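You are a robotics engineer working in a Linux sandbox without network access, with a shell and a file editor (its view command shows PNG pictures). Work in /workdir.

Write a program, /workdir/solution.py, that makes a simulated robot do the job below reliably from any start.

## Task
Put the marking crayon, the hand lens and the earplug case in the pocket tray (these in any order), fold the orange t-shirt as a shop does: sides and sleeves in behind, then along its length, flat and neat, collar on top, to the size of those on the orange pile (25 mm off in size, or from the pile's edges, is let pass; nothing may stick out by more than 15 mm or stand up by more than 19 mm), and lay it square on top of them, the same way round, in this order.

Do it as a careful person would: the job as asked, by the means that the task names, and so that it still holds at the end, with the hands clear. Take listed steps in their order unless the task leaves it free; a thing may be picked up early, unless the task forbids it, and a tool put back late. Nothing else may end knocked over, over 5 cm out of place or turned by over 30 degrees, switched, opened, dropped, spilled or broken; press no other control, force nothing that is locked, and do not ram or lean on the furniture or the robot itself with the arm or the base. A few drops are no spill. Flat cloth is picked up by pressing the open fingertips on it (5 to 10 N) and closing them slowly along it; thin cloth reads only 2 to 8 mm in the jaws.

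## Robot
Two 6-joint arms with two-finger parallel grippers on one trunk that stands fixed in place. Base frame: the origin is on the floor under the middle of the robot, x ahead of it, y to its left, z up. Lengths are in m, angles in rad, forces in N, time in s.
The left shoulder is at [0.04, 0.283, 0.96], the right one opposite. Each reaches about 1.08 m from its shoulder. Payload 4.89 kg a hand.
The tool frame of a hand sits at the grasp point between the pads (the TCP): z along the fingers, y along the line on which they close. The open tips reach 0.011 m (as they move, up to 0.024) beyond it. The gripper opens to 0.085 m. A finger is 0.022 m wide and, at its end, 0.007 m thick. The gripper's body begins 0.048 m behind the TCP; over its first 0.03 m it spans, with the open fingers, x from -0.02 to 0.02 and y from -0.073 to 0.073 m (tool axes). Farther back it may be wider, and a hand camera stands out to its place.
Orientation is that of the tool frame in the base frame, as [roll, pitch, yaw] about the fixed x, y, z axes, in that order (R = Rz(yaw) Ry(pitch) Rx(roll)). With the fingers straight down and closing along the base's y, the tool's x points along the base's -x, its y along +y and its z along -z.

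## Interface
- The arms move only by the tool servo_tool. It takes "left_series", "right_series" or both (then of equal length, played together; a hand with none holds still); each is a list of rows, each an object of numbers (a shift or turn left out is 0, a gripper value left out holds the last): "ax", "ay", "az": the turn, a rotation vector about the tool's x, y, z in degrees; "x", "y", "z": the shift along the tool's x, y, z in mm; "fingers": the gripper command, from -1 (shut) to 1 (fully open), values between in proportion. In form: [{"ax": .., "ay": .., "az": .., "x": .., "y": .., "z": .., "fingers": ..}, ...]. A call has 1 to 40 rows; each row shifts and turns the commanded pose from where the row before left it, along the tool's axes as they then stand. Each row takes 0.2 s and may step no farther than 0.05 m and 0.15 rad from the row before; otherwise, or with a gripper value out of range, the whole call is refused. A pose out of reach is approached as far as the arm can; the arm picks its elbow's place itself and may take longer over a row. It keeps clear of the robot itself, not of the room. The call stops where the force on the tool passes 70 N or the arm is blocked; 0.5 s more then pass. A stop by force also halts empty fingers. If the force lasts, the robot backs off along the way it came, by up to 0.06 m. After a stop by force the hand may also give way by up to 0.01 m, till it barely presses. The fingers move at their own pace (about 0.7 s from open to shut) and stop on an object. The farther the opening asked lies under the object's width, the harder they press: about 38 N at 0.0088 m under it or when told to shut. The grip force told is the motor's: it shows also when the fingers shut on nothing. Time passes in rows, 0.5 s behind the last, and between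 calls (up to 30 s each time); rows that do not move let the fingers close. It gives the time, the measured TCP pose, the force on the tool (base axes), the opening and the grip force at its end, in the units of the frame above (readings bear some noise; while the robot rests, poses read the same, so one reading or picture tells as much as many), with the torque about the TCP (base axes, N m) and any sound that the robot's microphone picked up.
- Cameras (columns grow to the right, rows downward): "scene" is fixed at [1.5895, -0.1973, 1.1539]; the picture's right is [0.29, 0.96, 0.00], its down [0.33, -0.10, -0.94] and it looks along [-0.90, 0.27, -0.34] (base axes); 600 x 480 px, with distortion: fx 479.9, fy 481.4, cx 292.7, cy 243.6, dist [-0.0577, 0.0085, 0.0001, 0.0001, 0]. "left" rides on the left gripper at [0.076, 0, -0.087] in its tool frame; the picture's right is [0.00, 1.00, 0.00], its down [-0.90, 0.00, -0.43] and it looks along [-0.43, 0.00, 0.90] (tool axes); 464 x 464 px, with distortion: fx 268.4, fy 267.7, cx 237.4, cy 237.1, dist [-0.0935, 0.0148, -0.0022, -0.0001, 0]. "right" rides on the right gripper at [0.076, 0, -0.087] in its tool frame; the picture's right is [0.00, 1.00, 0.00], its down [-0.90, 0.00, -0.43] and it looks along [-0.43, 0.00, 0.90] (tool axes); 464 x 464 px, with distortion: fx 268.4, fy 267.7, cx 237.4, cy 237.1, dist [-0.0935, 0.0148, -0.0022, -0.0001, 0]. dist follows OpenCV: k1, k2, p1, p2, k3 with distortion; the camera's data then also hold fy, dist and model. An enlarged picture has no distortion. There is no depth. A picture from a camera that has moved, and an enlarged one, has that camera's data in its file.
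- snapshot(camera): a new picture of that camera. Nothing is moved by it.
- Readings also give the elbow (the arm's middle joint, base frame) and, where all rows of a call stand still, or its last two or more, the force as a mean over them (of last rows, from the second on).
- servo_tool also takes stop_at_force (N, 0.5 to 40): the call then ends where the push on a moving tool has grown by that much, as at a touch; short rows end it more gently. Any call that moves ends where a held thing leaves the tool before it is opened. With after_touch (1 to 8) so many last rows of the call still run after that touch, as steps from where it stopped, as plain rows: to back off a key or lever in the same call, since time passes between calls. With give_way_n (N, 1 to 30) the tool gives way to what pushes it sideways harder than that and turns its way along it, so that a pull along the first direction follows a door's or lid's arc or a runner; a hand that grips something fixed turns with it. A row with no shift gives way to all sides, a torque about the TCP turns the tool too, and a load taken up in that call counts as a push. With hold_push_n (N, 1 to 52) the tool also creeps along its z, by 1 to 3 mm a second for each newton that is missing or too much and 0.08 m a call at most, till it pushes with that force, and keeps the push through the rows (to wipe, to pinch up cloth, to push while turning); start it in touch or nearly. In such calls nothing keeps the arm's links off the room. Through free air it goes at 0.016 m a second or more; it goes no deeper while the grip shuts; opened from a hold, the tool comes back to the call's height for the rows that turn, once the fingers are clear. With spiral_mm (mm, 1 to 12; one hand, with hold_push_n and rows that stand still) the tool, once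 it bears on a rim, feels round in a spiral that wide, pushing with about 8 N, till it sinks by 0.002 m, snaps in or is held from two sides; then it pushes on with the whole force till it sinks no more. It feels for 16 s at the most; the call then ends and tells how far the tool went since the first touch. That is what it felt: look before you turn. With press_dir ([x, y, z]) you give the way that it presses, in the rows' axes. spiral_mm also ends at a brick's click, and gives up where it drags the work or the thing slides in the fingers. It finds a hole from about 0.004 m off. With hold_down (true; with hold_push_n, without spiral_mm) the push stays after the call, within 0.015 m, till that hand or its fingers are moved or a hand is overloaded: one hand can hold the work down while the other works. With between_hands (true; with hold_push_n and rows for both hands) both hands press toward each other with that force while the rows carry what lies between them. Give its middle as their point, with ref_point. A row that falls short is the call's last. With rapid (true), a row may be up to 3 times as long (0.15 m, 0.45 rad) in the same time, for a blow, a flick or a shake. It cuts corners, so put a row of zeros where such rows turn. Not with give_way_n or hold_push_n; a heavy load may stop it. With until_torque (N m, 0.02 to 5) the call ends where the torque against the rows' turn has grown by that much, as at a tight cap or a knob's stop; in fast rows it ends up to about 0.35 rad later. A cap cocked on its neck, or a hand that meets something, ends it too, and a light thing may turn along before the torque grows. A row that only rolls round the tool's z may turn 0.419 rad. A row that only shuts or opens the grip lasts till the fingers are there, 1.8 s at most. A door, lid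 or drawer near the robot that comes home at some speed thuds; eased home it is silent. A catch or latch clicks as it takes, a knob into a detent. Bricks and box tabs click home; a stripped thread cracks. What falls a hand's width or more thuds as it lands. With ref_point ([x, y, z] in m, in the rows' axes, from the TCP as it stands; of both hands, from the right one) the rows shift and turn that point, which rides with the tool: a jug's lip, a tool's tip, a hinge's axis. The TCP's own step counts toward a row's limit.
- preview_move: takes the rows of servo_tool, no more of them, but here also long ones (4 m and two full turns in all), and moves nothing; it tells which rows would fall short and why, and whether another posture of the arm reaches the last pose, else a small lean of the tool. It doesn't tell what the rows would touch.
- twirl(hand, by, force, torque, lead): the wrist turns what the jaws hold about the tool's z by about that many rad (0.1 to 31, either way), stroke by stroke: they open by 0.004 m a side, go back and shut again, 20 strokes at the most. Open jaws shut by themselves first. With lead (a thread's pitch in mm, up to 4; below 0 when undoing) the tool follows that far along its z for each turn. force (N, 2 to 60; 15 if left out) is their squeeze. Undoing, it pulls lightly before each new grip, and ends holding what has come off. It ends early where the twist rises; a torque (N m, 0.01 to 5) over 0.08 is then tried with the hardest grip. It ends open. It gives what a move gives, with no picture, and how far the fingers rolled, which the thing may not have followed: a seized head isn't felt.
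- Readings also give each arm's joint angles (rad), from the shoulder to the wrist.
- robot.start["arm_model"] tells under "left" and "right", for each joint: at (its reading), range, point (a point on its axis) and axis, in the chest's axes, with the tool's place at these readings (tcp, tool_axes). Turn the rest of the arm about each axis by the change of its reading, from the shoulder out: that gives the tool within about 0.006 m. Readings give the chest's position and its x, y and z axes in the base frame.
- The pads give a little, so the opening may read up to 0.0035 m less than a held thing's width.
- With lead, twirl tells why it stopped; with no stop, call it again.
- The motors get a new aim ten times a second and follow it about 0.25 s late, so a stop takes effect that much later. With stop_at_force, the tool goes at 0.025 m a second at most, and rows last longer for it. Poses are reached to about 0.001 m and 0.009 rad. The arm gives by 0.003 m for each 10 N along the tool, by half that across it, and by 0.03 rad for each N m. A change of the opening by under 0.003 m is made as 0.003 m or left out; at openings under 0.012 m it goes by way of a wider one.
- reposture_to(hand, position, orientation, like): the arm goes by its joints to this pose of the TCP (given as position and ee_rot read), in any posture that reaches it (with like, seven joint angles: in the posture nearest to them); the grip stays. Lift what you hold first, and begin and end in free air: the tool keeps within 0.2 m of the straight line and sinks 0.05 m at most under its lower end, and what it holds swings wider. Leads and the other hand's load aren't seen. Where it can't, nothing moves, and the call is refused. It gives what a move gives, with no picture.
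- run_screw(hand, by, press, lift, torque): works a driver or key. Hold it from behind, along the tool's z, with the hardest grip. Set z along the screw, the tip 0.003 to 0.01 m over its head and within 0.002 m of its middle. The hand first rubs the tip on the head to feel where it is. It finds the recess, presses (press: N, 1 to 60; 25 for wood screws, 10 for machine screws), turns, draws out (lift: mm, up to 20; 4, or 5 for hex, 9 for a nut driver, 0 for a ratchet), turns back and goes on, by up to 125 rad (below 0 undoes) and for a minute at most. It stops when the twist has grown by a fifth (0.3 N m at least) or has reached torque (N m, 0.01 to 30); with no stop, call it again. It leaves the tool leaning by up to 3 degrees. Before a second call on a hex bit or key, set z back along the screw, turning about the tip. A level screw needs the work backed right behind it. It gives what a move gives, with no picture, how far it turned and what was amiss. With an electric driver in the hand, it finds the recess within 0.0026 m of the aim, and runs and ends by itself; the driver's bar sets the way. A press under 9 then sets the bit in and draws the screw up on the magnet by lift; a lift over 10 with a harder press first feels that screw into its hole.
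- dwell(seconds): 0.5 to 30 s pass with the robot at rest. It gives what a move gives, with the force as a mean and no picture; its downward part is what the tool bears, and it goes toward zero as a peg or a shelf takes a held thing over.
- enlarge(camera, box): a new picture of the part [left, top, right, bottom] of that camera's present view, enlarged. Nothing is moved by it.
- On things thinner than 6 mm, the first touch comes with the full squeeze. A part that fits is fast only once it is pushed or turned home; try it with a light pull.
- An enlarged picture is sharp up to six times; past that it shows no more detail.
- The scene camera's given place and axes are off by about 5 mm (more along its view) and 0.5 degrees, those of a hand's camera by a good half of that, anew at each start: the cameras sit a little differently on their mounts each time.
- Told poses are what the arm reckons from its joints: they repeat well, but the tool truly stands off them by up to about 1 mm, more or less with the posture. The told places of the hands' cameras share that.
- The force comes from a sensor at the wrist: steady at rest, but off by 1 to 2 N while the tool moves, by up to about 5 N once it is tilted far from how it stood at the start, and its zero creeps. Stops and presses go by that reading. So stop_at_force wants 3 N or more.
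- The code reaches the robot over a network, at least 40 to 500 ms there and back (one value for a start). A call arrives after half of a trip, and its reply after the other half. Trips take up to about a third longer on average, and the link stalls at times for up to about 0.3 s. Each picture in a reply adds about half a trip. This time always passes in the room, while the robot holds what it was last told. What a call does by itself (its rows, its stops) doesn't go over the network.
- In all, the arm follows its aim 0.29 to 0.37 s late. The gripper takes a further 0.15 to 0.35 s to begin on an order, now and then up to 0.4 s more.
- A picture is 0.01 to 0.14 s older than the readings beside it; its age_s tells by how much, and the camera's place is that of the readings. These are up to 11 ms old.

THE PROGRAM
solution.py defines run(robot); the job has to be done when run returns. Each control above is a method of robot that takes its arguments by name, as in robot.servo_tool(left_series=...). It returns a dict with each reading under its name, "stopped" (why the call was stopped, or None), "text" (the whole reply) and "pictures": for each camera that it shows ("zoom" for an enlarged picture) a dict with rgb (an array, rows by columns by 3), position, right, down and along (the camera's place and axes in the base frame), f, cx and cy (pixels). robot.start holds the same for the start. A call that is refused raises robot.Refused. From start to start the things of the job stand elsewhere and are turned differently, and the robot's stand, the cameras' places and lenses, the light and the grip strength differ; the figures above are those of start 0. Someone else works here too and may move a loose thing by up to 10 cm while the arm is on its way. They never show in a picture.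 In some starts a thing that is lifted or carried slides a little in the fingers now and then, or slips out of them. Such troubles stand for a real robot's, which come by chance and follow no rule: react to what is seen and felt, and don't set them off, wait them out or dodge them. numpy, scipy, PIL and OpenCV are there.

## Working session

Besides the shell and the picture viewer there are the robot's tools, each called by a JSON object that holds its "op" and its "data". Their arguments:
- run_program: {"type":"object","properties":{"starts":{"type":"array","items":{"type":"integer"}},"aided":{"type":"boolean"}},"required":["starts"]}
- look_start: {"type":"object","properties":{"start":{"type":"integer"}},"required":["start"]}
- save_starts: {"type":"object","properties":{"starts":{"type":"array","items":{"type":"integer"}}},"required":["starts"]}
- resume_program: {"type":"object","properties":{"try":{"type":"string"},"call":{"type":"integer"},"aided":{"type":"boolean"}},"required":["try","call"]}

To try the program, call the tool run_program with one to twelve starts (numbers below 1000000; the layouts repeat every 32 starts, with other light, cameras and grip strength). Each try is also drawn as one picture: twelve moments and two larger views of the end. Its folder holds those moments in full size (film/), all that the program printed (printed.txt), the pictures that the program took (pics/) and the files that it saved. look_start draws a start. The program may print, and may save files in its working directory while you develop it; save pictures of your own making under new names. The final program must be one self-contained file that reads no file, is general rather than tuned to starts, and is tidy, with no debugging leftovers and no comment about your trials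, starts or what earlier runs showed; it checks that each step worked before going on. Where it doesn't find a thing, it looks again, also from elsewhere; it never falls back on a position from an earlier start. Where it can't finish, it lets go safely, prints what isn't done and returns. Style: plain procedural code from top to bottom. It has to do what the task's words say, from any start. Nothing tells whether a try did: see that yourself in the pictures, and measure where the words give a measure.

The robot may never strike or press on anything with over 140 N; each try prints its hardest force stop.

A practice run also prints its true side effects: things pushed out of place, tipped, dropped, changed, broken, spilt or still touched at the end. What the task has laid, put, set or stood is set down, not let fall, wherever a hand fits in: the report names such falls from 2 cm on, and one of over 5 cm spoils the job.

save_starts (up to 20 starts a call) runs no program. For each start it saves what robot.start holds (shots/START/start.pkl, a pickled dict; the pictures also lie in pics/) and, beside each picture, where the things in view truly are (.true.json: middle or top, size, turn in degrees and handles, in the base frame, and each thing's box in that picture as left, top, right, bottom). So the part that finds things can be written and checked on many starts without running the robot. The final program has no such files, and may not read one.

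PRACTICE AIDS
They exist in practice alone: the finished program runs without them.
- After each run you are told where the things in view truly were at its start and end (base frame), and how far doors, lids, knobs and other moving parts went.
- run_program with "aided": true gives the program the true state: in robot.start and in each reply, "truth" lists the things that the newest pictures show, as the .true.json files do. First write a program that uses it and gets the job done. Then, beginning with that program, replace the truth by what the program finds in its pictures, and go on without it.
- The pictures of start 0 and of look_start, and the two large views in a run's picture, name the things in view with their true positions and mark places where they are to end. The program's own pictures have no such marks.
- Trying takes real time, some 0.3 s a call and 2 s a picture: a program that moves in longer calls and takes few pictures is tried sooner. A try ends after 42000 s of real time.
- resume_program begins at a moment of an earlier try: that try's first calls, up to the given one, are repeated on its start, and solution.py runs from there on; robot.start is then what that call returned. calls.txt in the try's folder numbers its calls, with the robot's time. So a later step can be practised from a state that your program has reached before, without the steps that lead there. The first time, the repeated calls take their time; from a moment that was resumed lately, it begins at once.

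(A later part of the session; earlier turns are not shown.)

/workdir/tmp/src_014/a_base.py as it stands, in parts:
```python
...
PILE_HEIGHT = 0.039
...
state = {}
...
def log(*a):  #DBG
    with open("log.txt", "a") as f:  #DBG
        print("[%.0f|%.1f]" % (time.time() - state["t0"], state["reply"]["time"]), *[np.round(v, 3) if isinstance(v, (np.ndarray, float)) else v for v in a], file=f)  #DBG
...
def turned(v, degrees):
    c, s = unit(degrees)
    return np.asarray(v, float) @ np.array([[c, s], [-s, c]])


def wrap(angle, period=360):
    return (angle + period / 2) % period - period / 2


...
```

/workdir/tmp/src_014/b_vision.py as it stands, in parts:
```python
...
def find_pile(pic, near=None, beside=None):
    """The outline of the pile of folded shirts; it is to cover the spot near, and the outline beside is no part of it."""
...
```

View /workdir/tmp/s.png

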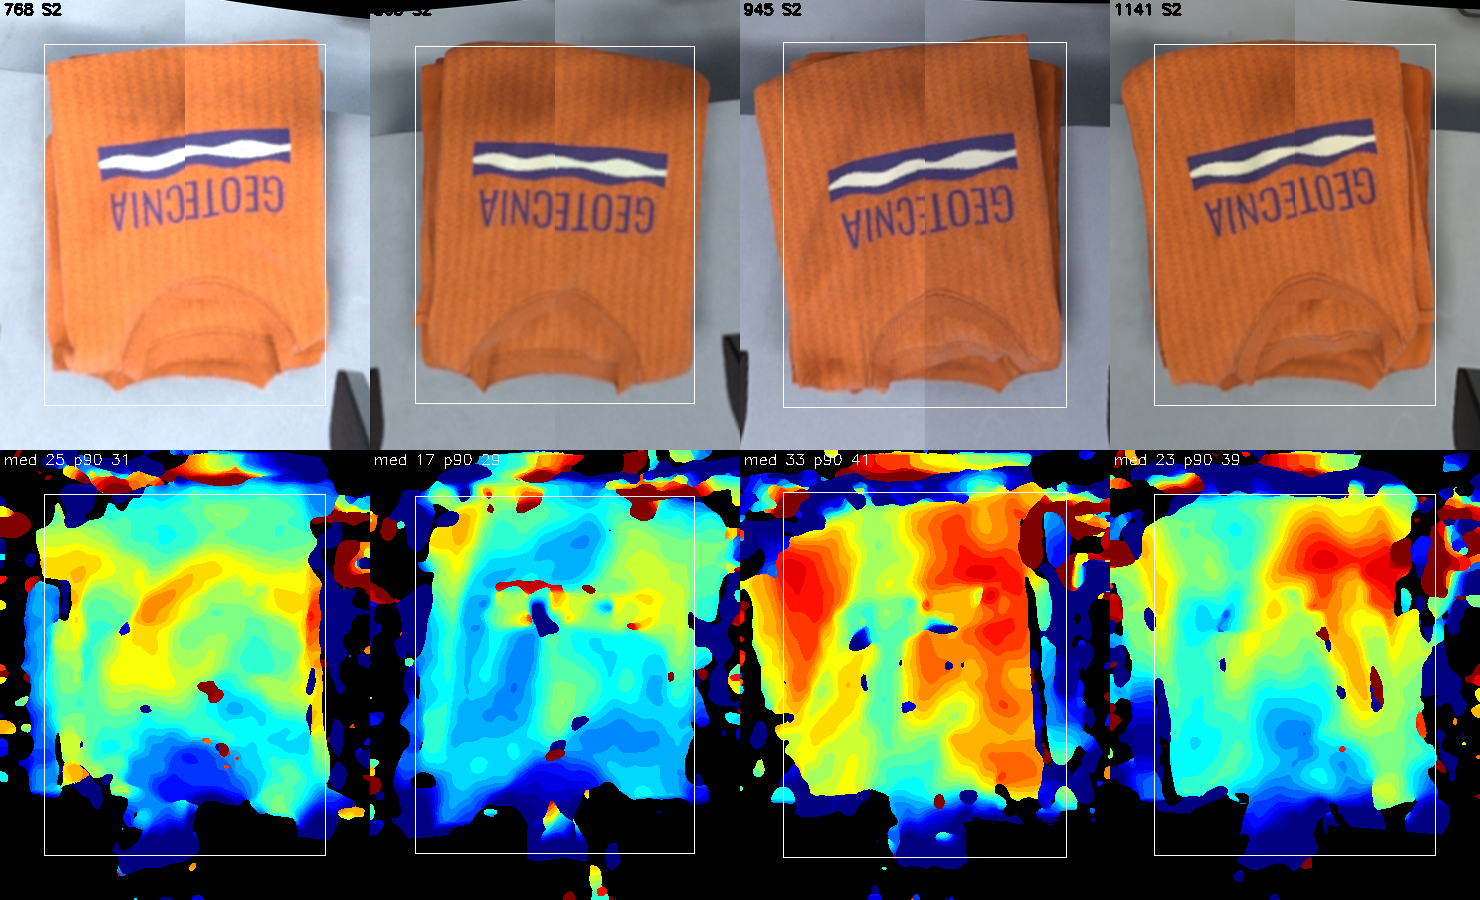

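```bash
cd /workdir && for s in 768 865 904 945 1006 1052 1098 1141; do echo == $s; awk '/STEP 3/{f=1} f' runs/014_start$s/log.txt | grep -E "\] (pinch|shut|held|again|Dlift|Dlaid|Elift|Elaid|collar|hang) " | sed -E 's/^\[[0-9|.]*\] //; s/\[\[.*//; s/F\[[^]]*\]//g' | cut -c1-130 | sed -E 's/(shut|held|again|Dlift|Dlaid|Elift|Elaid) l \[[^]]*\] +(g[0-9./]*) \| r \[[^]]*\] +(g[0-9./]*)/\1 \2 \3/' | tr '\n' ';' ; echo; done; python3 dev/sheet.py 014 tmp/s.png C,D 768,865,904,945,1006,1052,1098,1141 380 4
```

```text
== 768
pinch {'left': [0.856, 0.306, 0.767, 0.0, 0.0, 0.0], 'right': [0.628, 0.302, 0.77, 0.0, 30.0, 0.0]};shut g4.4/22 g6.8/19;held g4.4/22 g6.0/17;Dlift g4.4/22 g6.0/16 ;collar -0.424 -0.446 [0.747 0.304];Dlaid g4.4/22 g5.6/17 ;pinch {'left': [0.634, -0.099, 0.77, 3.073, 29.689, 6.601], 'right': [0.874, -0.078, 0.767, 3.073, -0.268, 4.993]};shut g8.0/19 g10.4/22;held g7.2/18 g9.6/20;hang 0.263 0.361;Elift g7.2/16 g9.6/21 ;Elaid g7.2/16 g9.2/20 ;
== 865
pinch {'left': [0.851, 0.314, 0.767, 1.199, 0.0, 0.0], 'right': [0.625, 0.304, 0.77, 1.199, 29.993, 0.628]};shut g6.4/9 g4.4/41;held g5.3/4 g4.4/40;again g3.5/40 g4.4/41;Dlift g3.5/41 g4.0/41 ;collar -0.429 -0.474 [0.743 0.309];Dlaid g3.5/41 g4.0/41 ;pinch {'left': [0.628, -0.109, 0.767, 3.114, 29.684, 6.623], 'right': [0.864, -0.1, 0.763, 3.114, -0.272, 4.993]};shut g9.2/38 g8.4/37;held g8.4/34 g7.9/35;hang 0.26 0.365;Elift g8.4/34 g7.9/35 ;Elaid g8.4/33 g7.9/34 ;
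== 904
pinch {'left': [0.846, 0.192, 0.767, 0.666, 0.0, 0.0], 'right': [0.619, 0.214, 0.77, 0.666, 29.998, 0.349]};shut g4.8/45 g5.5/29;held g4.3/44 g4.3/45;Dlift g4.3/45 g4.3/44 ;collar -0.324 -0.346 [0.738 0.203];Dlaid g4.3/45 g4.3/45 ;pinch {'left': [0.625, -0.092, 0.77, -4.999, 30.322, 2.367], 'right': [0.852, -0.095, 0.767, -4.999, 0.436, 4.981]};shut g5.3/31 g8.9/44;held g5.3/30 g8.4/43;hang 0.268 0.35;Elift g5.3/30 g8.4/43 ;Elaid g4.8/29 g7.9/41 ;
== 945
pinch {'left': [0.901, 0.206, 0.767, 0.239, 0.0, 0.0], 'right': [0.664, 0.208, 0.77, 0.239, 30.0, 0.125]};shut g5.7/18 g5.1/22;held g5.1/16 g3.9/23;Dlift g5.1/16 g3.6/23 ;collar -0.339 -0.357 [0.787 0.207];Dlaid g5.1/16 g3.6/23 ;pinch {'left': [0.673, -0.105, 0.767, 2.671, 29.734, 6.393], 'right': [0.905, -0.076, 0.763, 2.671, -0.233, 4.995]};shut g9.6/23 g11.7/22;held g8.4/22 g9.9/19;hang 0.271 0.372;Elift g8.1/21 g9.9/18 ;Elaid g7.2/18 g9.9/19 ;
== 1006
pinch {'left': [0.854, 0.33, 0.767, 0.279, 0.0, 0.0], 'right': [0.618, 0.34, 0.77, 0.279, 30.0, 0.146]};shut g6.3/17 g3.8/24;held g4.6/25 g3.5/24;Dlift g3.8/25 g3.5/25 ;collar -0.455 -0.495 [0.741 0.335];Dlaid g4.6/25 g3.5/25 ;pinch {'left': [0.627, -0.058, 0.767, -1.59, 30.127, 4.166], 'right': [0.859, -0.098, 0.763, -1.59, 0.139, 4.998]};shut g9.1/25 g8.0/23;held g9.1/25 g7.7/22;hang 0.252 0.368;Elift g8.8/25 g7.7/22 ;Elaid g8.8/25 g7.7/22 ;
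== 1052
pinch {'left': [0.902, 0.164, 0.767, 0.73, 0.0, 0.0], 'right': [0.678, 0.168, 0.77, 0.73, 29.998, 0.382]};shut g7.2/13 g5.2/16;held g6.0/10 g4.0/13;Dlift g6.0/10 g3.6/22 ;collar -0.312 -0.337 [0.795 0.166];Dlaid g6.0/10 g3.6/22 ;pinch {'left': [0.685, -0.11, 0.77, -1.907, 30.15, 3.999], 'right': [0.906, -0.133, 0.767, -1.907, 0.166, 4.997]};shut g10.4/20 g8.4/20;held g9.6/18 g7.6/20;hang 0.264 0.345;Elift g9.2/17 g7.6/19 ;Elaid g8.8/16 g7.2/19 ;
== 1098
pinch {'left': [0.853, 0.3, 0.767, -0.166, 0.0, 0.0], 'right': [0.625, 0.326, 0.77, -0.166, 30.0, -0.087]};shut g6.8/7 g4.4/26;held g5.6/4 g4.4/26;again g4.4/26 g4.4/26;Dlift g4.4/26 g4.0/26 ;collar -0.433 -0.463 [0.744 0.313];Dlaid g4.4/26 g4.0/26 ;pinch {'left': [0.631, -0.093, 0.77, -3.423, 30.245, 3.2], 'right': [0.86, -0.095, 0.767, -3.423, 0.299, 4.991]};shut g7.6/25 g8.8/25;held g6.4/22 g8.4/24;hang 0.259 0.347;Elift g6.4/22 g8.4/24 ;Elaid g6.4/22 g8.4/24 ;
== 1141
pinch {'left': [0.85, 0.16, 0.767, 0.163, 0.0, 0.0], 'right': [0.618, 0.186, 0.77, 0.163, 30.0, 0.086]};shut g3.7/43 g3.0/44;held g3.3/44 g3.0/44;Dlift g3.3/44 g3.0/43 ;collar -0.345 -0.379 [0.739 0.173];Dlaid g3.3/44 g3.0/44 ;pinch {'left': [0.621, -0.148, 0.767, -3.718, 30.261, 3.044], 'right': [0.853, -0.153, 0.763, -3.718, 0.324, 4.989]};shut g6.3/34 g10.4/39;held g5.9/32 g10.0/37;hang 0.268 0.37;Elift g5.9/32 g10.0/36 ;Elaid g5.6/31 g9.6/35 ;
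```

View /workdir/tmp/s.png

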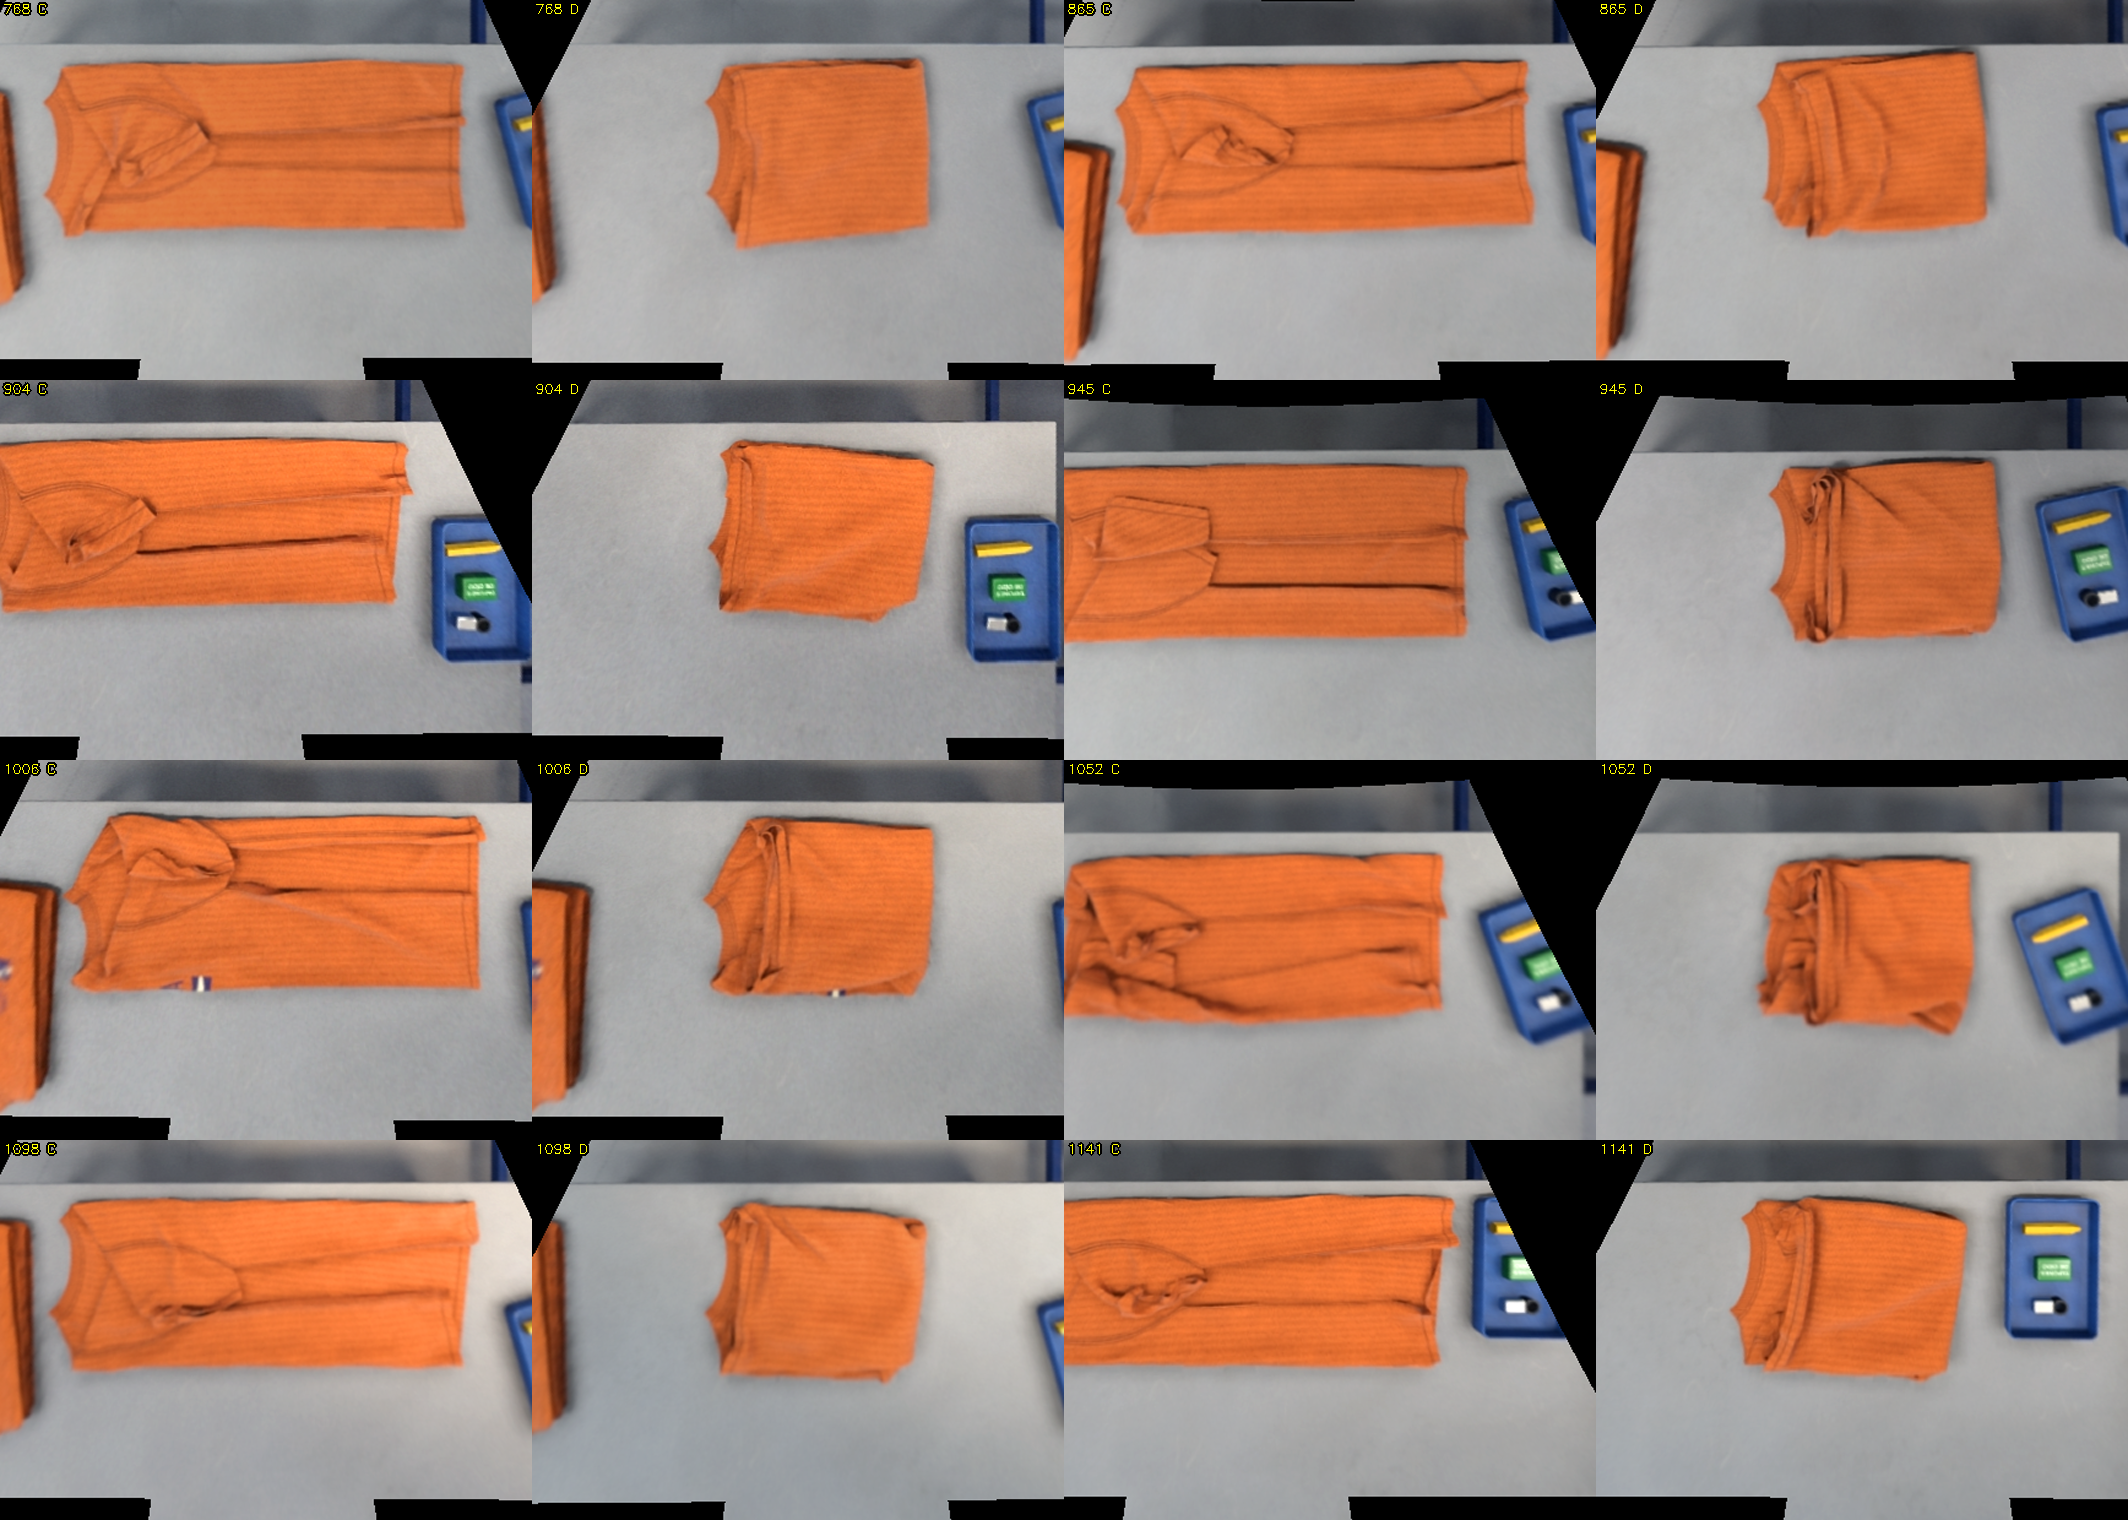

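```bash
cd /workdir && cat > tmp/t11.py <<'E'
import glob,pickle,re,numpy as np,cv2,sys
for s in (768,865,904,945,1006,1052,1098,1141):
    d=f'runs/014_start{s}'; L=open(d+'/log.txt').read()
    out=[]
    for tag in('Elift','Ehang','Elaid','E'):
        fs=sorted(glob.glob(f'{d}/p*_{tag}_scene.pkl'))
        tr=[t for t in pickle.load(open(fs[-1],'rb'))[1] if t['name']=='orange t-shirt']
        if s==768 and tag=='Elift': print(tr)
        if tr: out.append((tag,{k:v for k,v in tr[0].items() if k in('middle','size','top','bottom_z','top_z')}))
    print(s,re.findall(r'hang ([\d.]+ [\d.]+)\n',L),out)
E
python3 tmp/t11.py | cut -c1-900
python3 - <<'E'
import glob,pickle,numpy as np,cv2
G={}; exec(open('/workdir/src/a_base.py').read()+open('/workdir/src/b_vision.py').read(),G)
ims=[]
for s in (768,865,904,945,1098,1141):
    f=sorted(glob.glob(f'/workdir/runs/014_start{s}/p*_Dlook_right.pkl'))[-1]; pic=pickle.load(open(f,'rb'))[0]
    v=G['top_view']([pic],.008,(.55,1.0,-.3,.15),.001)
    ims.append(np.vstack([cv2.resize(pic['rgb'][...,::-1],(360,360)),cv2.resize(np.clip(v['rgb'][...,::-1]*170,0,255).astype(np.uint8),(360,360))]))
cv2.imwrite('/workdir/tmp/s.png',np.hstack(ims))
E
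```

```text
[{'name': 'orange t-shirt', 'centre': [0.75, 0.029, 0.981], 'corners': [[0.611, -0.003, 1.112], [0.887, 0.013, 1.125], [0.881, 0.082, 0.884], [0.619, 0.061, 0.842]], 'top_z': 1.145, 'own_corners': [[0.7, -0.003, 1.116], [0.818, 0.007, 1.126], [0.695, 0.013, 0.995], [0.779, 0.045, 1.036]], 'lies_open': 0.07, 'neck': [0.742, -0.011, 1.114]}]
768 ['0.263 0.361'] [('Elift', {'top_z': 1.145}), ('Ehang', {'top_z': 1.14}), ('Elaid', {'top_z': 0.837}), ('E', {'top_z': 0.824})]
865 ['0.26 0.365'] [('Elift', {'top_z': 1.139}), ('Ehang', {'top_z': 1.137}), ('Elaid', {'top_z': 0.836}), ('E', {'top_z': 0.824})]
904 ['0.268 0.35'] [('Elift', {'top_z': 1.157}), ('Ehang', {'top_z': 1.154}), ('Elaid', {'top_z': 0.85}), ('E', {'top_z': 0.832})]
945 ['0.271 0.372'] [('Elift', {'top_z': 1.157}), ('Ehang', {'top_z': 1.154}), ('Elaid', {'top_z': 0.847}), ('E', {'top_z': 0.825})]
1006 ['0.252 0.368'] [('Elift', {'top_z': 1.146}), ('Ehang', {'top_z': 1.146}), ('Elaid', {'top_z': 0.86}), ('E', {'top_z': 0.828})]
1052 ['0.264 0.345'] [('Elift', {'top_z': 1.148}), ('Ehang', {'top_z': 1.148}), ('Elaid', {'top_z': 0.841}), ('E', {'top_z': 0.844})]
1098 ['0.259 0.347'] [('Elift', {'top_z': 1.157}), ('Ehang', {'top_z': 1.152}), ('Elaid', {'top_z': 0.848}), ('E', {'top_z': 0.825})]
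1141 ['0.268 0.37'] [('Elift', {'top_z': 1.152}), ('Ehang', {'top_z': 1.146}), ('Elaid', {'top_z': 0.835}), ('E', {'top_z': 0.828})]
```

View /workdir/tmp/s.png

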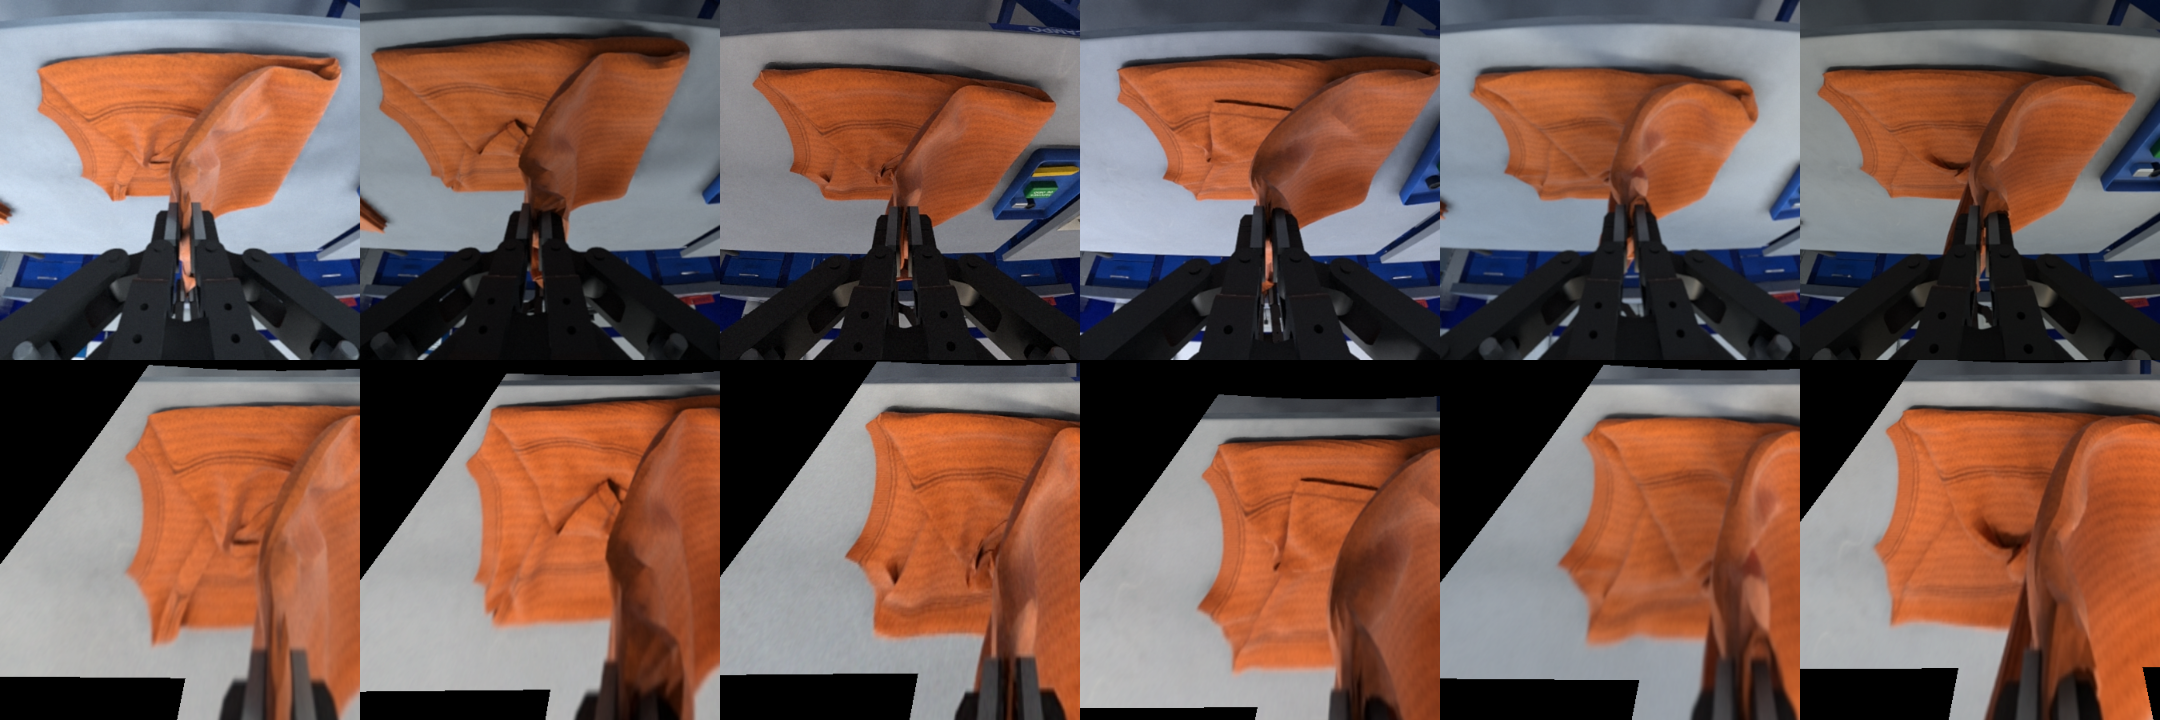

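```bash
cd /workdir && cat > tmp/t11.py <<'E'
import glob,pickle,re,numpy as np,cv2,sys
np.set_printoptions(precision=3,suppress=True,linewidth=200)
for s in (768,865,904,945,1006,1052,1098,1141):
    d=f'runs/014_start{s}'; L=open(d+'/log.txt').read()
    def T(tag):
        fs=sorted(glob.glob(f'{d}/p*_{tag}_scene.pkl'))
        return pickle.load(open(fs[-1],'rb'))[1] if fs else []
    def sh(tag):
        return next((t for t in T(tag) if t['name']=='orange t-shirt'),None)
    def size(t):
        c=np.array(t['corners'])[:,:2]; return np.linalg.norm(c-np.roll(c,1,0),axis=1)
    print(s,re.findall(r'hang ([\d.]+ [\d.]+)\n',L),re.findall(r'Ehang l \[(.*?)\].*r \[(.*?)\]',L))
    print('   Ehang',np.array(sh('Ehang')['corners']).tolist())
    for tag in('C','P','E','S2'):
        t=sh(tag)
        if t: print('  ',tag,size(t),t['centre'],t.get('lies_open'),np.array(t['corners'])[:,:2].tolist() if tag in('E',) else '')
    if s==768: print([t for t in T('E') if 'orange t-shirt'!=t['name'] and ('pile' in t['name'] or 'shirt' in t['name'])])
E
python3 tmp/t11.py | cut -c1-900
```

```text
768 ['0.263 0.361'] [(' 0.495 -0.25   1.13 ', ' 0.538 -0.495  1.124')]
   Ehang [[0.534, -0.517, 1.115], [0.574, -0.495, 0.872], [0.526, -0.239, 0.926], [0.489, -0.236, 1.108]]
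   C [0.65  0.252 0.643 0.264] [0.745, -0.04, 0.747] 0.51 
   P [0.314 0.277 0.295 0.269] [0.744, 0.05, 0.752] 0.28 
   E [0.272 0.307 0.273 0.314] [0.692, -0.352, 0.792] 0.26 [[0.577, -0.506], [0.881, -0.46], [0.829, -0.192], [0.519, -0.24]]
   S2 [0.272 0.312 0.278 0.315] [0.691, -0.352, 0.791] 0.27 
[]
865 ['0.26 0.365'] [(' 0.502 -0.221  1.125', ' 0.475 -0.463  1.125')]
   Ehang [[0.473, -0.489, 1.108], [0.574, -0.222, 0.867], [0.498, -0.2, 1.121], [0.473, -0.489, 1.108]]
   C [0.64  0.266 0.656 0.268] [0.745, -0.029, 0.747] 0.51 
   P [0.321 0.264 0.331 0.259] [0.734, 0.041, 0.752] 0.28 
   E [0.31  0.253 0.299 0.263] [0.667, -0.349, 0.792] 0.27 [[0.816, -0.493], [0.851, -0.242], [0.555, -0.197], [0.508, -0.456]]
   S2 [0.314 0.256 0.299 0.26 ] [0.667, -0.349, 0.791] 0.27 
904 ['0.268 0.35'] [(' 0.486 -0.204  1.133', ' 0.49  -0.437  1.131')]
   Ehang [[0.482, -0.465, 1.119], [0.517, -0.471, 0.896], [0.548, -0.213, 0.87], [0.455, -0.22, 1.121]]
   C [0.688 0.246 0.626 0.261] [0.744, -0.145, 0.747] 0.52 
   P [0.248 0.296 0.22  0.344] [0.756, 0.047, 0.752] 0.26 
   E [0.241 0.303 0.269 0.32 ] [0.673, -0.351, 0.795] 0.25 [[0.553, -0.469], [0.856, -0.475], [0.836, -0.207], [0.517, -0.231]]
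   S2 [0.238 0.305 0.271 0.321] [0.672, -0.351, 0.794] 0.26 
945 ['0.271 0.372'] [(' 0.51  -0.232  1.138', ' 0.536 -0.473  1.134')]
   Ehang [[0.532, -0.517, 0.894], [0.583, -0.491, 0.916], [0.569, -0.248, 0.861], [0.508, -0.225, 1.126]]
   C [0.665 0.275 0.638 0.268] [0.787, -0.152, 0.746] 0.53 
   P [0.329 0.274 0.308 0.263] [0.783, 0.05, 0.752] 0.28 
   E [0.273 0.293 0.259 0.312] [0.716, -0.364, 0.794] 0.25 [[0.606, -0.523], [0.895, -0.476], [0.856, -0.22], [0.546, -0.257]]
   S2 [0.271 0.294 0.265 0.312] [0.716, -0.364, 0.793] 0.26 
1006 ['0.252 0.368'] [(' 0.498 -0.208  1.118', ' 0.454 -0.446  1.116')]
   Ehang [[0.463, -0.48, 1.087], [0.562, -0.204, 0.872], [0.496, -0.193, 1.136], [0.435, -0.472, 1.105]]
   C [0.591 0.277 0.65  0.281] [0.734, -0.014, 0.748] 0.51 
   P [0.276 0.316 0.274 0.292] [0.744, 0.05, 0.754] 0.27 
   E [0.328 0.253 0.27  0.26 ] [0.67, -0.325, 0.797] 0.24 [[0.823, -0.479], [0.853, -0.228], [0.589, -0.172], [0.501, -0.417]]
   S2 [0.333 0.26  0.27  0.26 ] [0.67, -0.325, 0.796] 0.24 
1052 ['0.264 0.345'] [(' 0.544 -0.277  1.13 ', ' 0.545 -0.504  1.128')]
   Ehang [[0.55, -0.522, 1.115], [0.606, -0.215, 0.776], [0.55, -0.192, 0.75], [0.543, -0.519, 1.099]]
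   C [0.603 0.228 0.61  0.249] [0.809, -0.174, 0.749] 0.47 
   P [0.228 0.298 0.268 0.309] [0.812, 0.009, 0.754] 0.25 
   E [0.221 0.333 0.228 0.335] [0.713, -0.349, 0.792] 0.26 [[0.553, -0.431], [0.88, -0.496], [0.879, -0.268], [0.549, -0.21]]
   S2 [0.233 0.319 0.232 0.334] [0.713, -0.349, 0.791] 0.26 
1098 ['0.259 0.347'] [(' 0.498 -0.224  1.125', ' 0.52  -0.457  1.124')]
   Ehang [[0.511, -0.488, 1.109], [0.55, -0.505, 0.877], [0.55, -0.229, 0.868], [0.495, -0.205, 1.108]]
   C [0.656 0.261 0.635 0.27 ] [0.746, -0.033, 0.747] 0.52 
   P [0.259 0.272 0.268 0.307] [0.761, 0.04, 0.753] 0.26 
   E [0.268 0.281 0.274 0.326] [0.688, -0.349, 0.793] 0.27 [[0.597, -0.503], [0.874, -0.457], [0.834, -0.186], [0.514, -0.248]]
   S2 [0.266 0.286 0.271 0.328] [0.688, -0.349, 0.792] 0.27 
1141 ['0.268 0.37'] [(' 0.465 -0.306  1.133', ' 0.494 -0.544  1.132')]
   Ehang [[0.521, -0.587, 0.87], [0.554, -0.332, 0.842], [0.472, -0.298, 1.091], [0.491, -0.586, 0.886]]
   C [0.667 0.265 0.649 0.269] [0.744, -0.179, 0.747] 0.53 
   P [0.265 0.314 0.242 0.335] [0.754, -0.003, 0.752] 0.28 
   E [0.27  0.311 0.268 0.278] [0.657, -0.431, 0.794] 0.26 [[0.552, -0.59], [0.855, -0.52], [0.775, -0.264], [0.504, -0.324]]
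   S2 [0.269 0.304 0.276 0.279] [0.656, -0.431, 0.793] 0.27 
```

```bash
cd /workdir && ls shots/0 shots/0/pics 2>/dev/null | head -20; python3 - <<'E'
import json,glob
for f in glob.glob('/workdir/shots/0/pics/*scene*.true.json'):
    for t in json.load(open(f)) if isinstance(json.load(open(f)),list) else json.load(open(f)).values(): print(t)
E
ls runs/014_start768 | head -80; cat runs/014_start768/printed.txt
```

```text
shots/0:
pics
start.pkl

shots/0/pics:
000_left.json
000_left.png
000_left.true.json
000_right.json
000_right.png
000_right.true.json
000_scene.json
000_scene.png
000_scene.true.json
0.0
[{'name': 'marking crayon', 'centre': [0.669, -0.332, 0.748], 'size': [0.019, 0.09, 0.016], 'yaw': -85.0, 'tilt': 0, 'foot_top_z': [0.74, 0.756], 'box': [88, 279, 99, 304]}, {'name': 'pocket tray', 'top': [0.783, 0.384, 0.744], 'size': [0.134, 0.214], 'yaw': -75.0}, {'name': 'hand lens', 'centre': [0.999, -0.247, 0.749], 'size': [0.025, 0.055, 0.018], 'yaw': -101.0, 'tilt': 0, 'foot_top_z': [0.74, 0.758], 'box': [125, 366, 150, 401]}, {'name': 'earplug case', 'centre': [0.82, -0.288, 0.75], 'size': [0.055, 0.038, 0.02], 'yaw': -13.0, 'tilt': 0, 'foot_top_z': [0.74, 0.76], 'box': [96, 311, 128, 336]}, {'name': 'orange t-shirt', 'centre': [0.755, 0.019, 0.758], 'corners': [[0.72, -0.233, 0.764], [0.778, -0.234, 0.769], [0.825, 0.267, 0.75], [0.644, 0.268, 0.75]], 'top_z': 0.807, 'own_corners': [[0.799, 0.279, 0.742], [0.816, 0.214, 0.742], [0.855, 0.137, 0.773], [0.681, 0.019, 0.768]], 'lies_open': 0.28, 'neck': [0.793, -0.131, 0.755], 'box': [139, 246, 412, 318]}, {'name': 'pocket tray', 'centre': [0.783, 0.384, 0.755], 'size': [0.14, 0.22, 0.03], 'yaw': -75.0, 'tilt': 0, 'foot_top_z': [0.74, 0.77], 'box': [391, 241, 514, 300]}]
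A.png
B.png
C.png
D.png
E.png
F.png
H.png
P.png
calls.txt
film
film.png
log.txt
p001__left.pkl
p002__right.pkl
p003_I_left.pkl
p004_I_right.pkl
p005_I_left.pkl
p006_I_left.pkl
p007_I_left.pkl
p008_I_right.pkl
p009_I_right.pkl
p010_I_left.pkl
p011_I_right.pkl
p012_I_left.pkl
p013_I_left.pkl
p014_I_left.pkl
p015_I_right.pkl
p016_I_right.pkl
p017_I_left.pkl
p018_I_right.pkl
p019_I_left.pkl
p020_I_left.pkl
p021_I_left.pkl
p022_I_right.pkl
p023_R_left.pkl
p024_H_right.pkl
p025_H_scene.pkl
p026_Ahang_scene.pkl
p027_A_right.pkl
p028_A_scene.pkl
p029_Bhang_scene.pkl
p030_B_right.pkl
p031_B_scene.pkl
p032_Claid_scene.pkl
p033_C_right.pkl
p034_C_scene.pkl
p035_Dlift_scene.pkl
p036_Dlook_right.pkl
p037_Dlaid_scene.pkl
p038_D_right.pkl
p039_D_scene.pkl
p040_E_right.pkl
p041_E_right.pkl
p042_P_right.pkl
p043_P_scene.pkl
p044_Elift_scene.pkl
p045_Ehang_scene.pkl
p046_Elaid_scene.pkl
p047_E_right.pkl
p048_E_scene.pkl
p049_X_scene.pkl
p050_S1_right.pkl
p051_S1_right.pkl
p052_S2_right.pkl
p053_S2_right.pkl
p054_S2_scene.pkl
p055_F_right.pkl
p056_F_right.pkl
p057_F_right.pkl
p058_F_left.pkl
p059_F_left.pkl
p060_F_right.pkl
p061_F_scene.pkl
pics
printed.txt
solution.py
Not done: the shirt does not lie square and face up on the pile
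```

```bash
cd /workdir && python3 - <<'E'
import json,glob,pickle
seen=set()
for f in sorted(glob.glob('/workdir/runs/014_start768/p*.pkl')):
    tr=pickle.load(open(f,'rb'))[1] or []
    for t in tr:
        if t['name'] not in('marking crayon','hand lens','earplug case','pocket tray','orange t-shirt') and (t['name'],f[-16:]) not in seen and len(seen)<8:
            seen.add((t['name'],f[-16:])); print(f[-20:],t)
E
```

```text
t768/p005_I_left.pkl {'name': 'folded orange t-shirt', 'centre': [0.852, -0.531, 0.749], 'size': [0.286, 0.372, 0.02], 'yaw': -85.0, 'tilt': 0, 'foot_top_z': [0.736, 0.762]}
768/p009_I_right.pkl {'name': 'folded orange t-shirt', 'centre': [0.849, -0.543, 0.769], 'size': [0.286, 0.372, 0.02], 'yaw': -82.0, 'tilt': 0, 'foot_top_z': [0.76, 0.779]}
t768/p012_I_left.pkl {'name': 'folded orange t-shirt', 'centre': [0.852, -0.531, 0.749], 'size': [0.286, 0.372, 0.02], 'yaw': -85.0, 'tilt': 0, 'foot_top_z': [0.736, 0.762]}
t768/p013_I_left.pkl {'name': 'leaflet', 'centre': [0.9, 0.801, 0.873], 'size': [0.42, 0.193, 0.265], 'yaw': -180.0, 'tilt': 0, 'foot_top_z': [0.74, 1.005]}
768/p016_I_right.pkl {'name': 'folded orange t-shirt', 'centre': [0.849, -0.543, 0.769], 'size': [0.286, 0.372, 0.02], 'yaw': -82.0, 'tilt': 0, 'foot_top_z': [0.76, 0.779]}
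t768/p019_I_left.pkl {'name': 'folded orange t-shirt', 'centre': [0.852, -0.531, 0.749], 'size': [0.286, 0.372, 0.02], 'yaw': -85.0, 'tilt': 0, 'foot_top_z': [0.736, 0.762]}
t768/p020_I_left.pkl {'name': 'leaflet', 'centre': [0.9, 0.801, 0.873], 'size': [0.42, 0.193, 0.265], 'yaw': -180.0, 'tilt': 0, 'foot_top_z': [0.74, 1.005]}
p032_Claid_scene.pkl {'name': 'folded orange t-shirt', 'centre': [0.852, -0.531, 0.749], 'size': [0.286, 0.372, 0.02], 'yaw': -85.0, 'tilt': 0, 'foot_top_z': [0.736, 0.762]}
```

View /workdir/runs/014_start768/film.png

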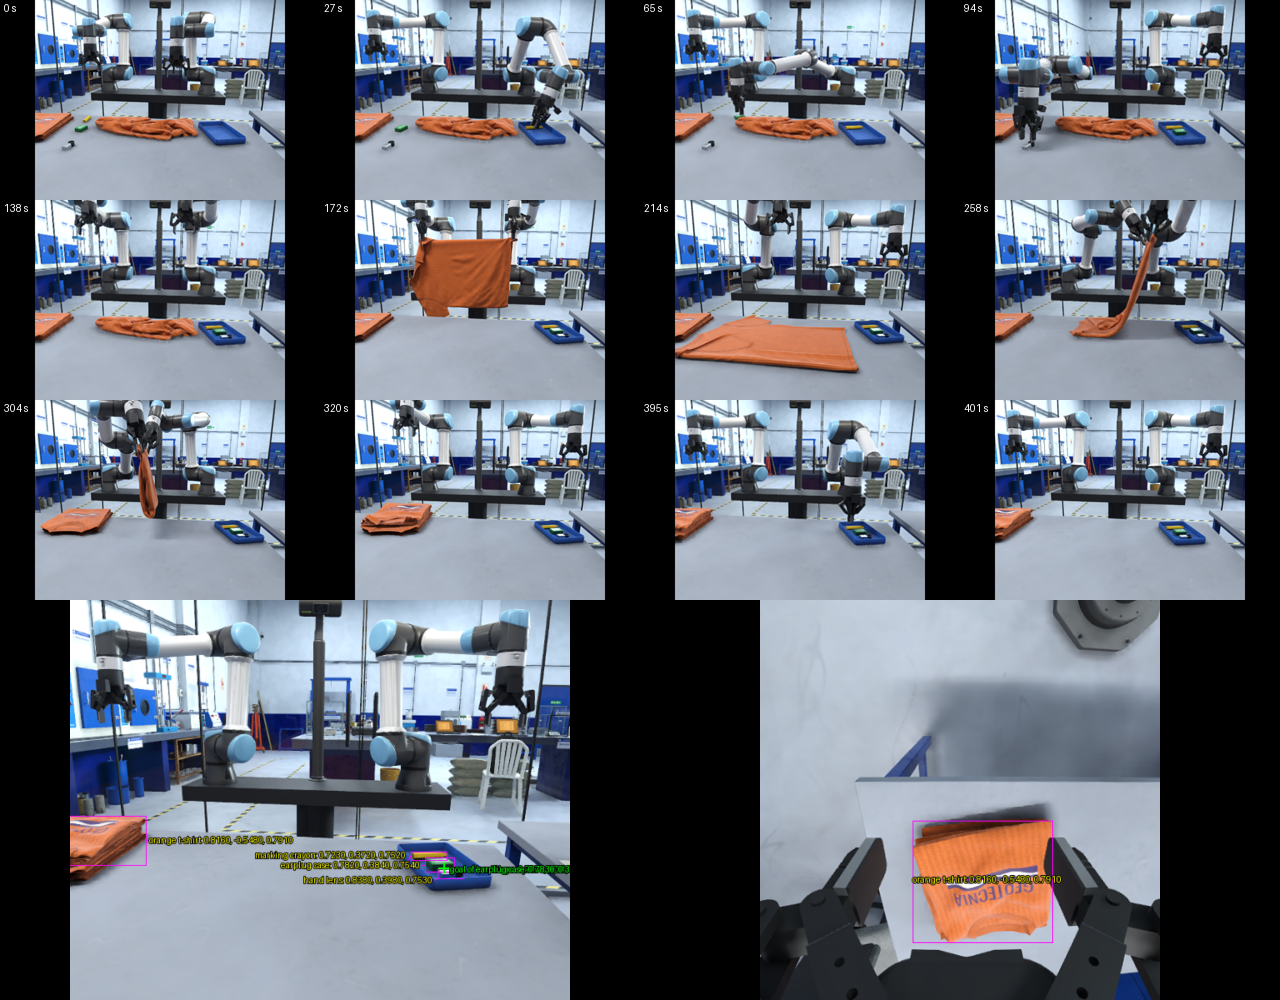

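```bash
cd /workdir && cat > tmp/t12.py <<'E'
import glob,pickle,re,numpy as np,cv2,sys,os
np.set_printoptions(precision=3,suppress=True,linewidth=200)
os.chdir('/workdir/tmp')
G={}; exec(''.join(open(f'/workdir/src/{f}.py').read() for f in('a_base','b_vision')),G); globals().update(G)
state.update(pile_height=PILE_HEIGHT)
for d in sorted(glob.glob('/workdir/runs/014_start*')):
    fs=sorted(glob.glob(d+'/p*_right.pkl')); P=[i for i,f in enumerate(fs) if '_P_' in f]
    bodies={}
    for f in fs:
        if '_R_' in f or '_H_' in f: break
        for t in pickle.load(open(f,'rb'))[1] or []:
            if t['name'].startswith('folded'): bodies[round(t['centre'][2],2)]=t
    r=find_pile(pickle.load(open(fs[0],'rb'))[0])
    s=d[-9:]+' size %.3f %.3f '%(r['length'],r['width'])
    for z in sorted(bodies):
        t=bodies[z]; s+=' z%.2f %s %.1f'%(z,turned(np.array(t['centre'][:2])-r['centre'],-r['heading']),wrap(t['yaw']+90-r['heading'],180))
    if P:
        pic,tr=pickle.load(open(fs[P[0]-1],'rb')); r=find_pile(pic)
        for t in tr:
            if t['name'].startswith('folded') and r: s+=' | atE z%.2f %s %.1f'%(t['centre'][2],turned(np.array(t['centre'][:2])-r['centre'],-r['heading']),wrap(t['yaw']+90-r['heading'],180))
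    print(s)
E
python3 tmp/t12.py
```

```text
start1006 size 0.365 0.281 Traceback (most recent call last):
  File "/workdir/tmp/t12.py", line 14, in <module>
    s=d[-9:]+' size %.3f %.3f '%(r['length'],r['width'])
                                 ~^^^^^^^^^^
TypeError: 'NoneType' object is not subscriptable
```

```bash
cd /workdir && python3 - <<'E'
s=open('tmp/t12.py').read()
s=s.replace("    r=find_pile(pickle.load(open(fs[0],'rb'))[0])\n","    r=next(r for r in (find_pile(pickle.load(open(f,'rb'))[0]) for f in fs[:3]) if r)\n")
s=s.replace("    for f in fs:\n        if '_R_'","    for f in sorted(glob.glob(d+'/p*.pkl')):\n        if '_R_'")
open('tmp/t12.py','w').write(s)
E
python3 tmp/t12.py
```

```text
start1006 size 0.365 0.281  z0.75 [ 0.02  -0.002] -1.7 z0.77 [ 0.015 -0.001] 0.3
start1052 size 0.357 0.288  z0.75 [0.017 0.013] -0.5 z0.77 [0.013 0.002] 1.5
start1085 size 0.362 0.288  z0.75 [0.015 0.013] -2.1 z0.77 [0.011 0.   ] 0.9
start1098 size 0.357 0.281  z0.75 [0.018 0.003] -1.7 z0.77 [ 0.013 -0.003] 1.3
start1141 size 0.360 0.284  z0.75 [0.02  0.007] -1.8 z0.77 [ 0.017 -0.002] 0.2
_start768 size 0.362 0.285  z0.75 [0.015 0.013] -1.6 z0.77 [0.01  0.001] 1.4
_start803 size 0.364 0.292  z0.75 [0.016 0.001] -1.9 z0.77 [0.012 0.   ] 1.1
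_start838 size 0.366 0.280  z0.75 [0.022 0.001] -2.1 z0.77 [0.018 0.001] 0.9
_start865 size 0.361 0.278  z0.75 [0.014 0.001] -3.2 z0.77 [0.009 0.004] -0.2
_start904 size 0.361 0.287  z0.75 [0.016 0.002] -2.4 z0.77 [0.01 0.  ] 0.6
_start945 size 0.367 0.287  z0.75 [0.018 0.005] -1.7 z0.77 [ 0.013 -0.002] 0.3
_start965 size 0.360 0.280  z0.75 [ 0.019 -0.004] -1.8 z0.77 [ 0.014 -0.002] 0.2
```

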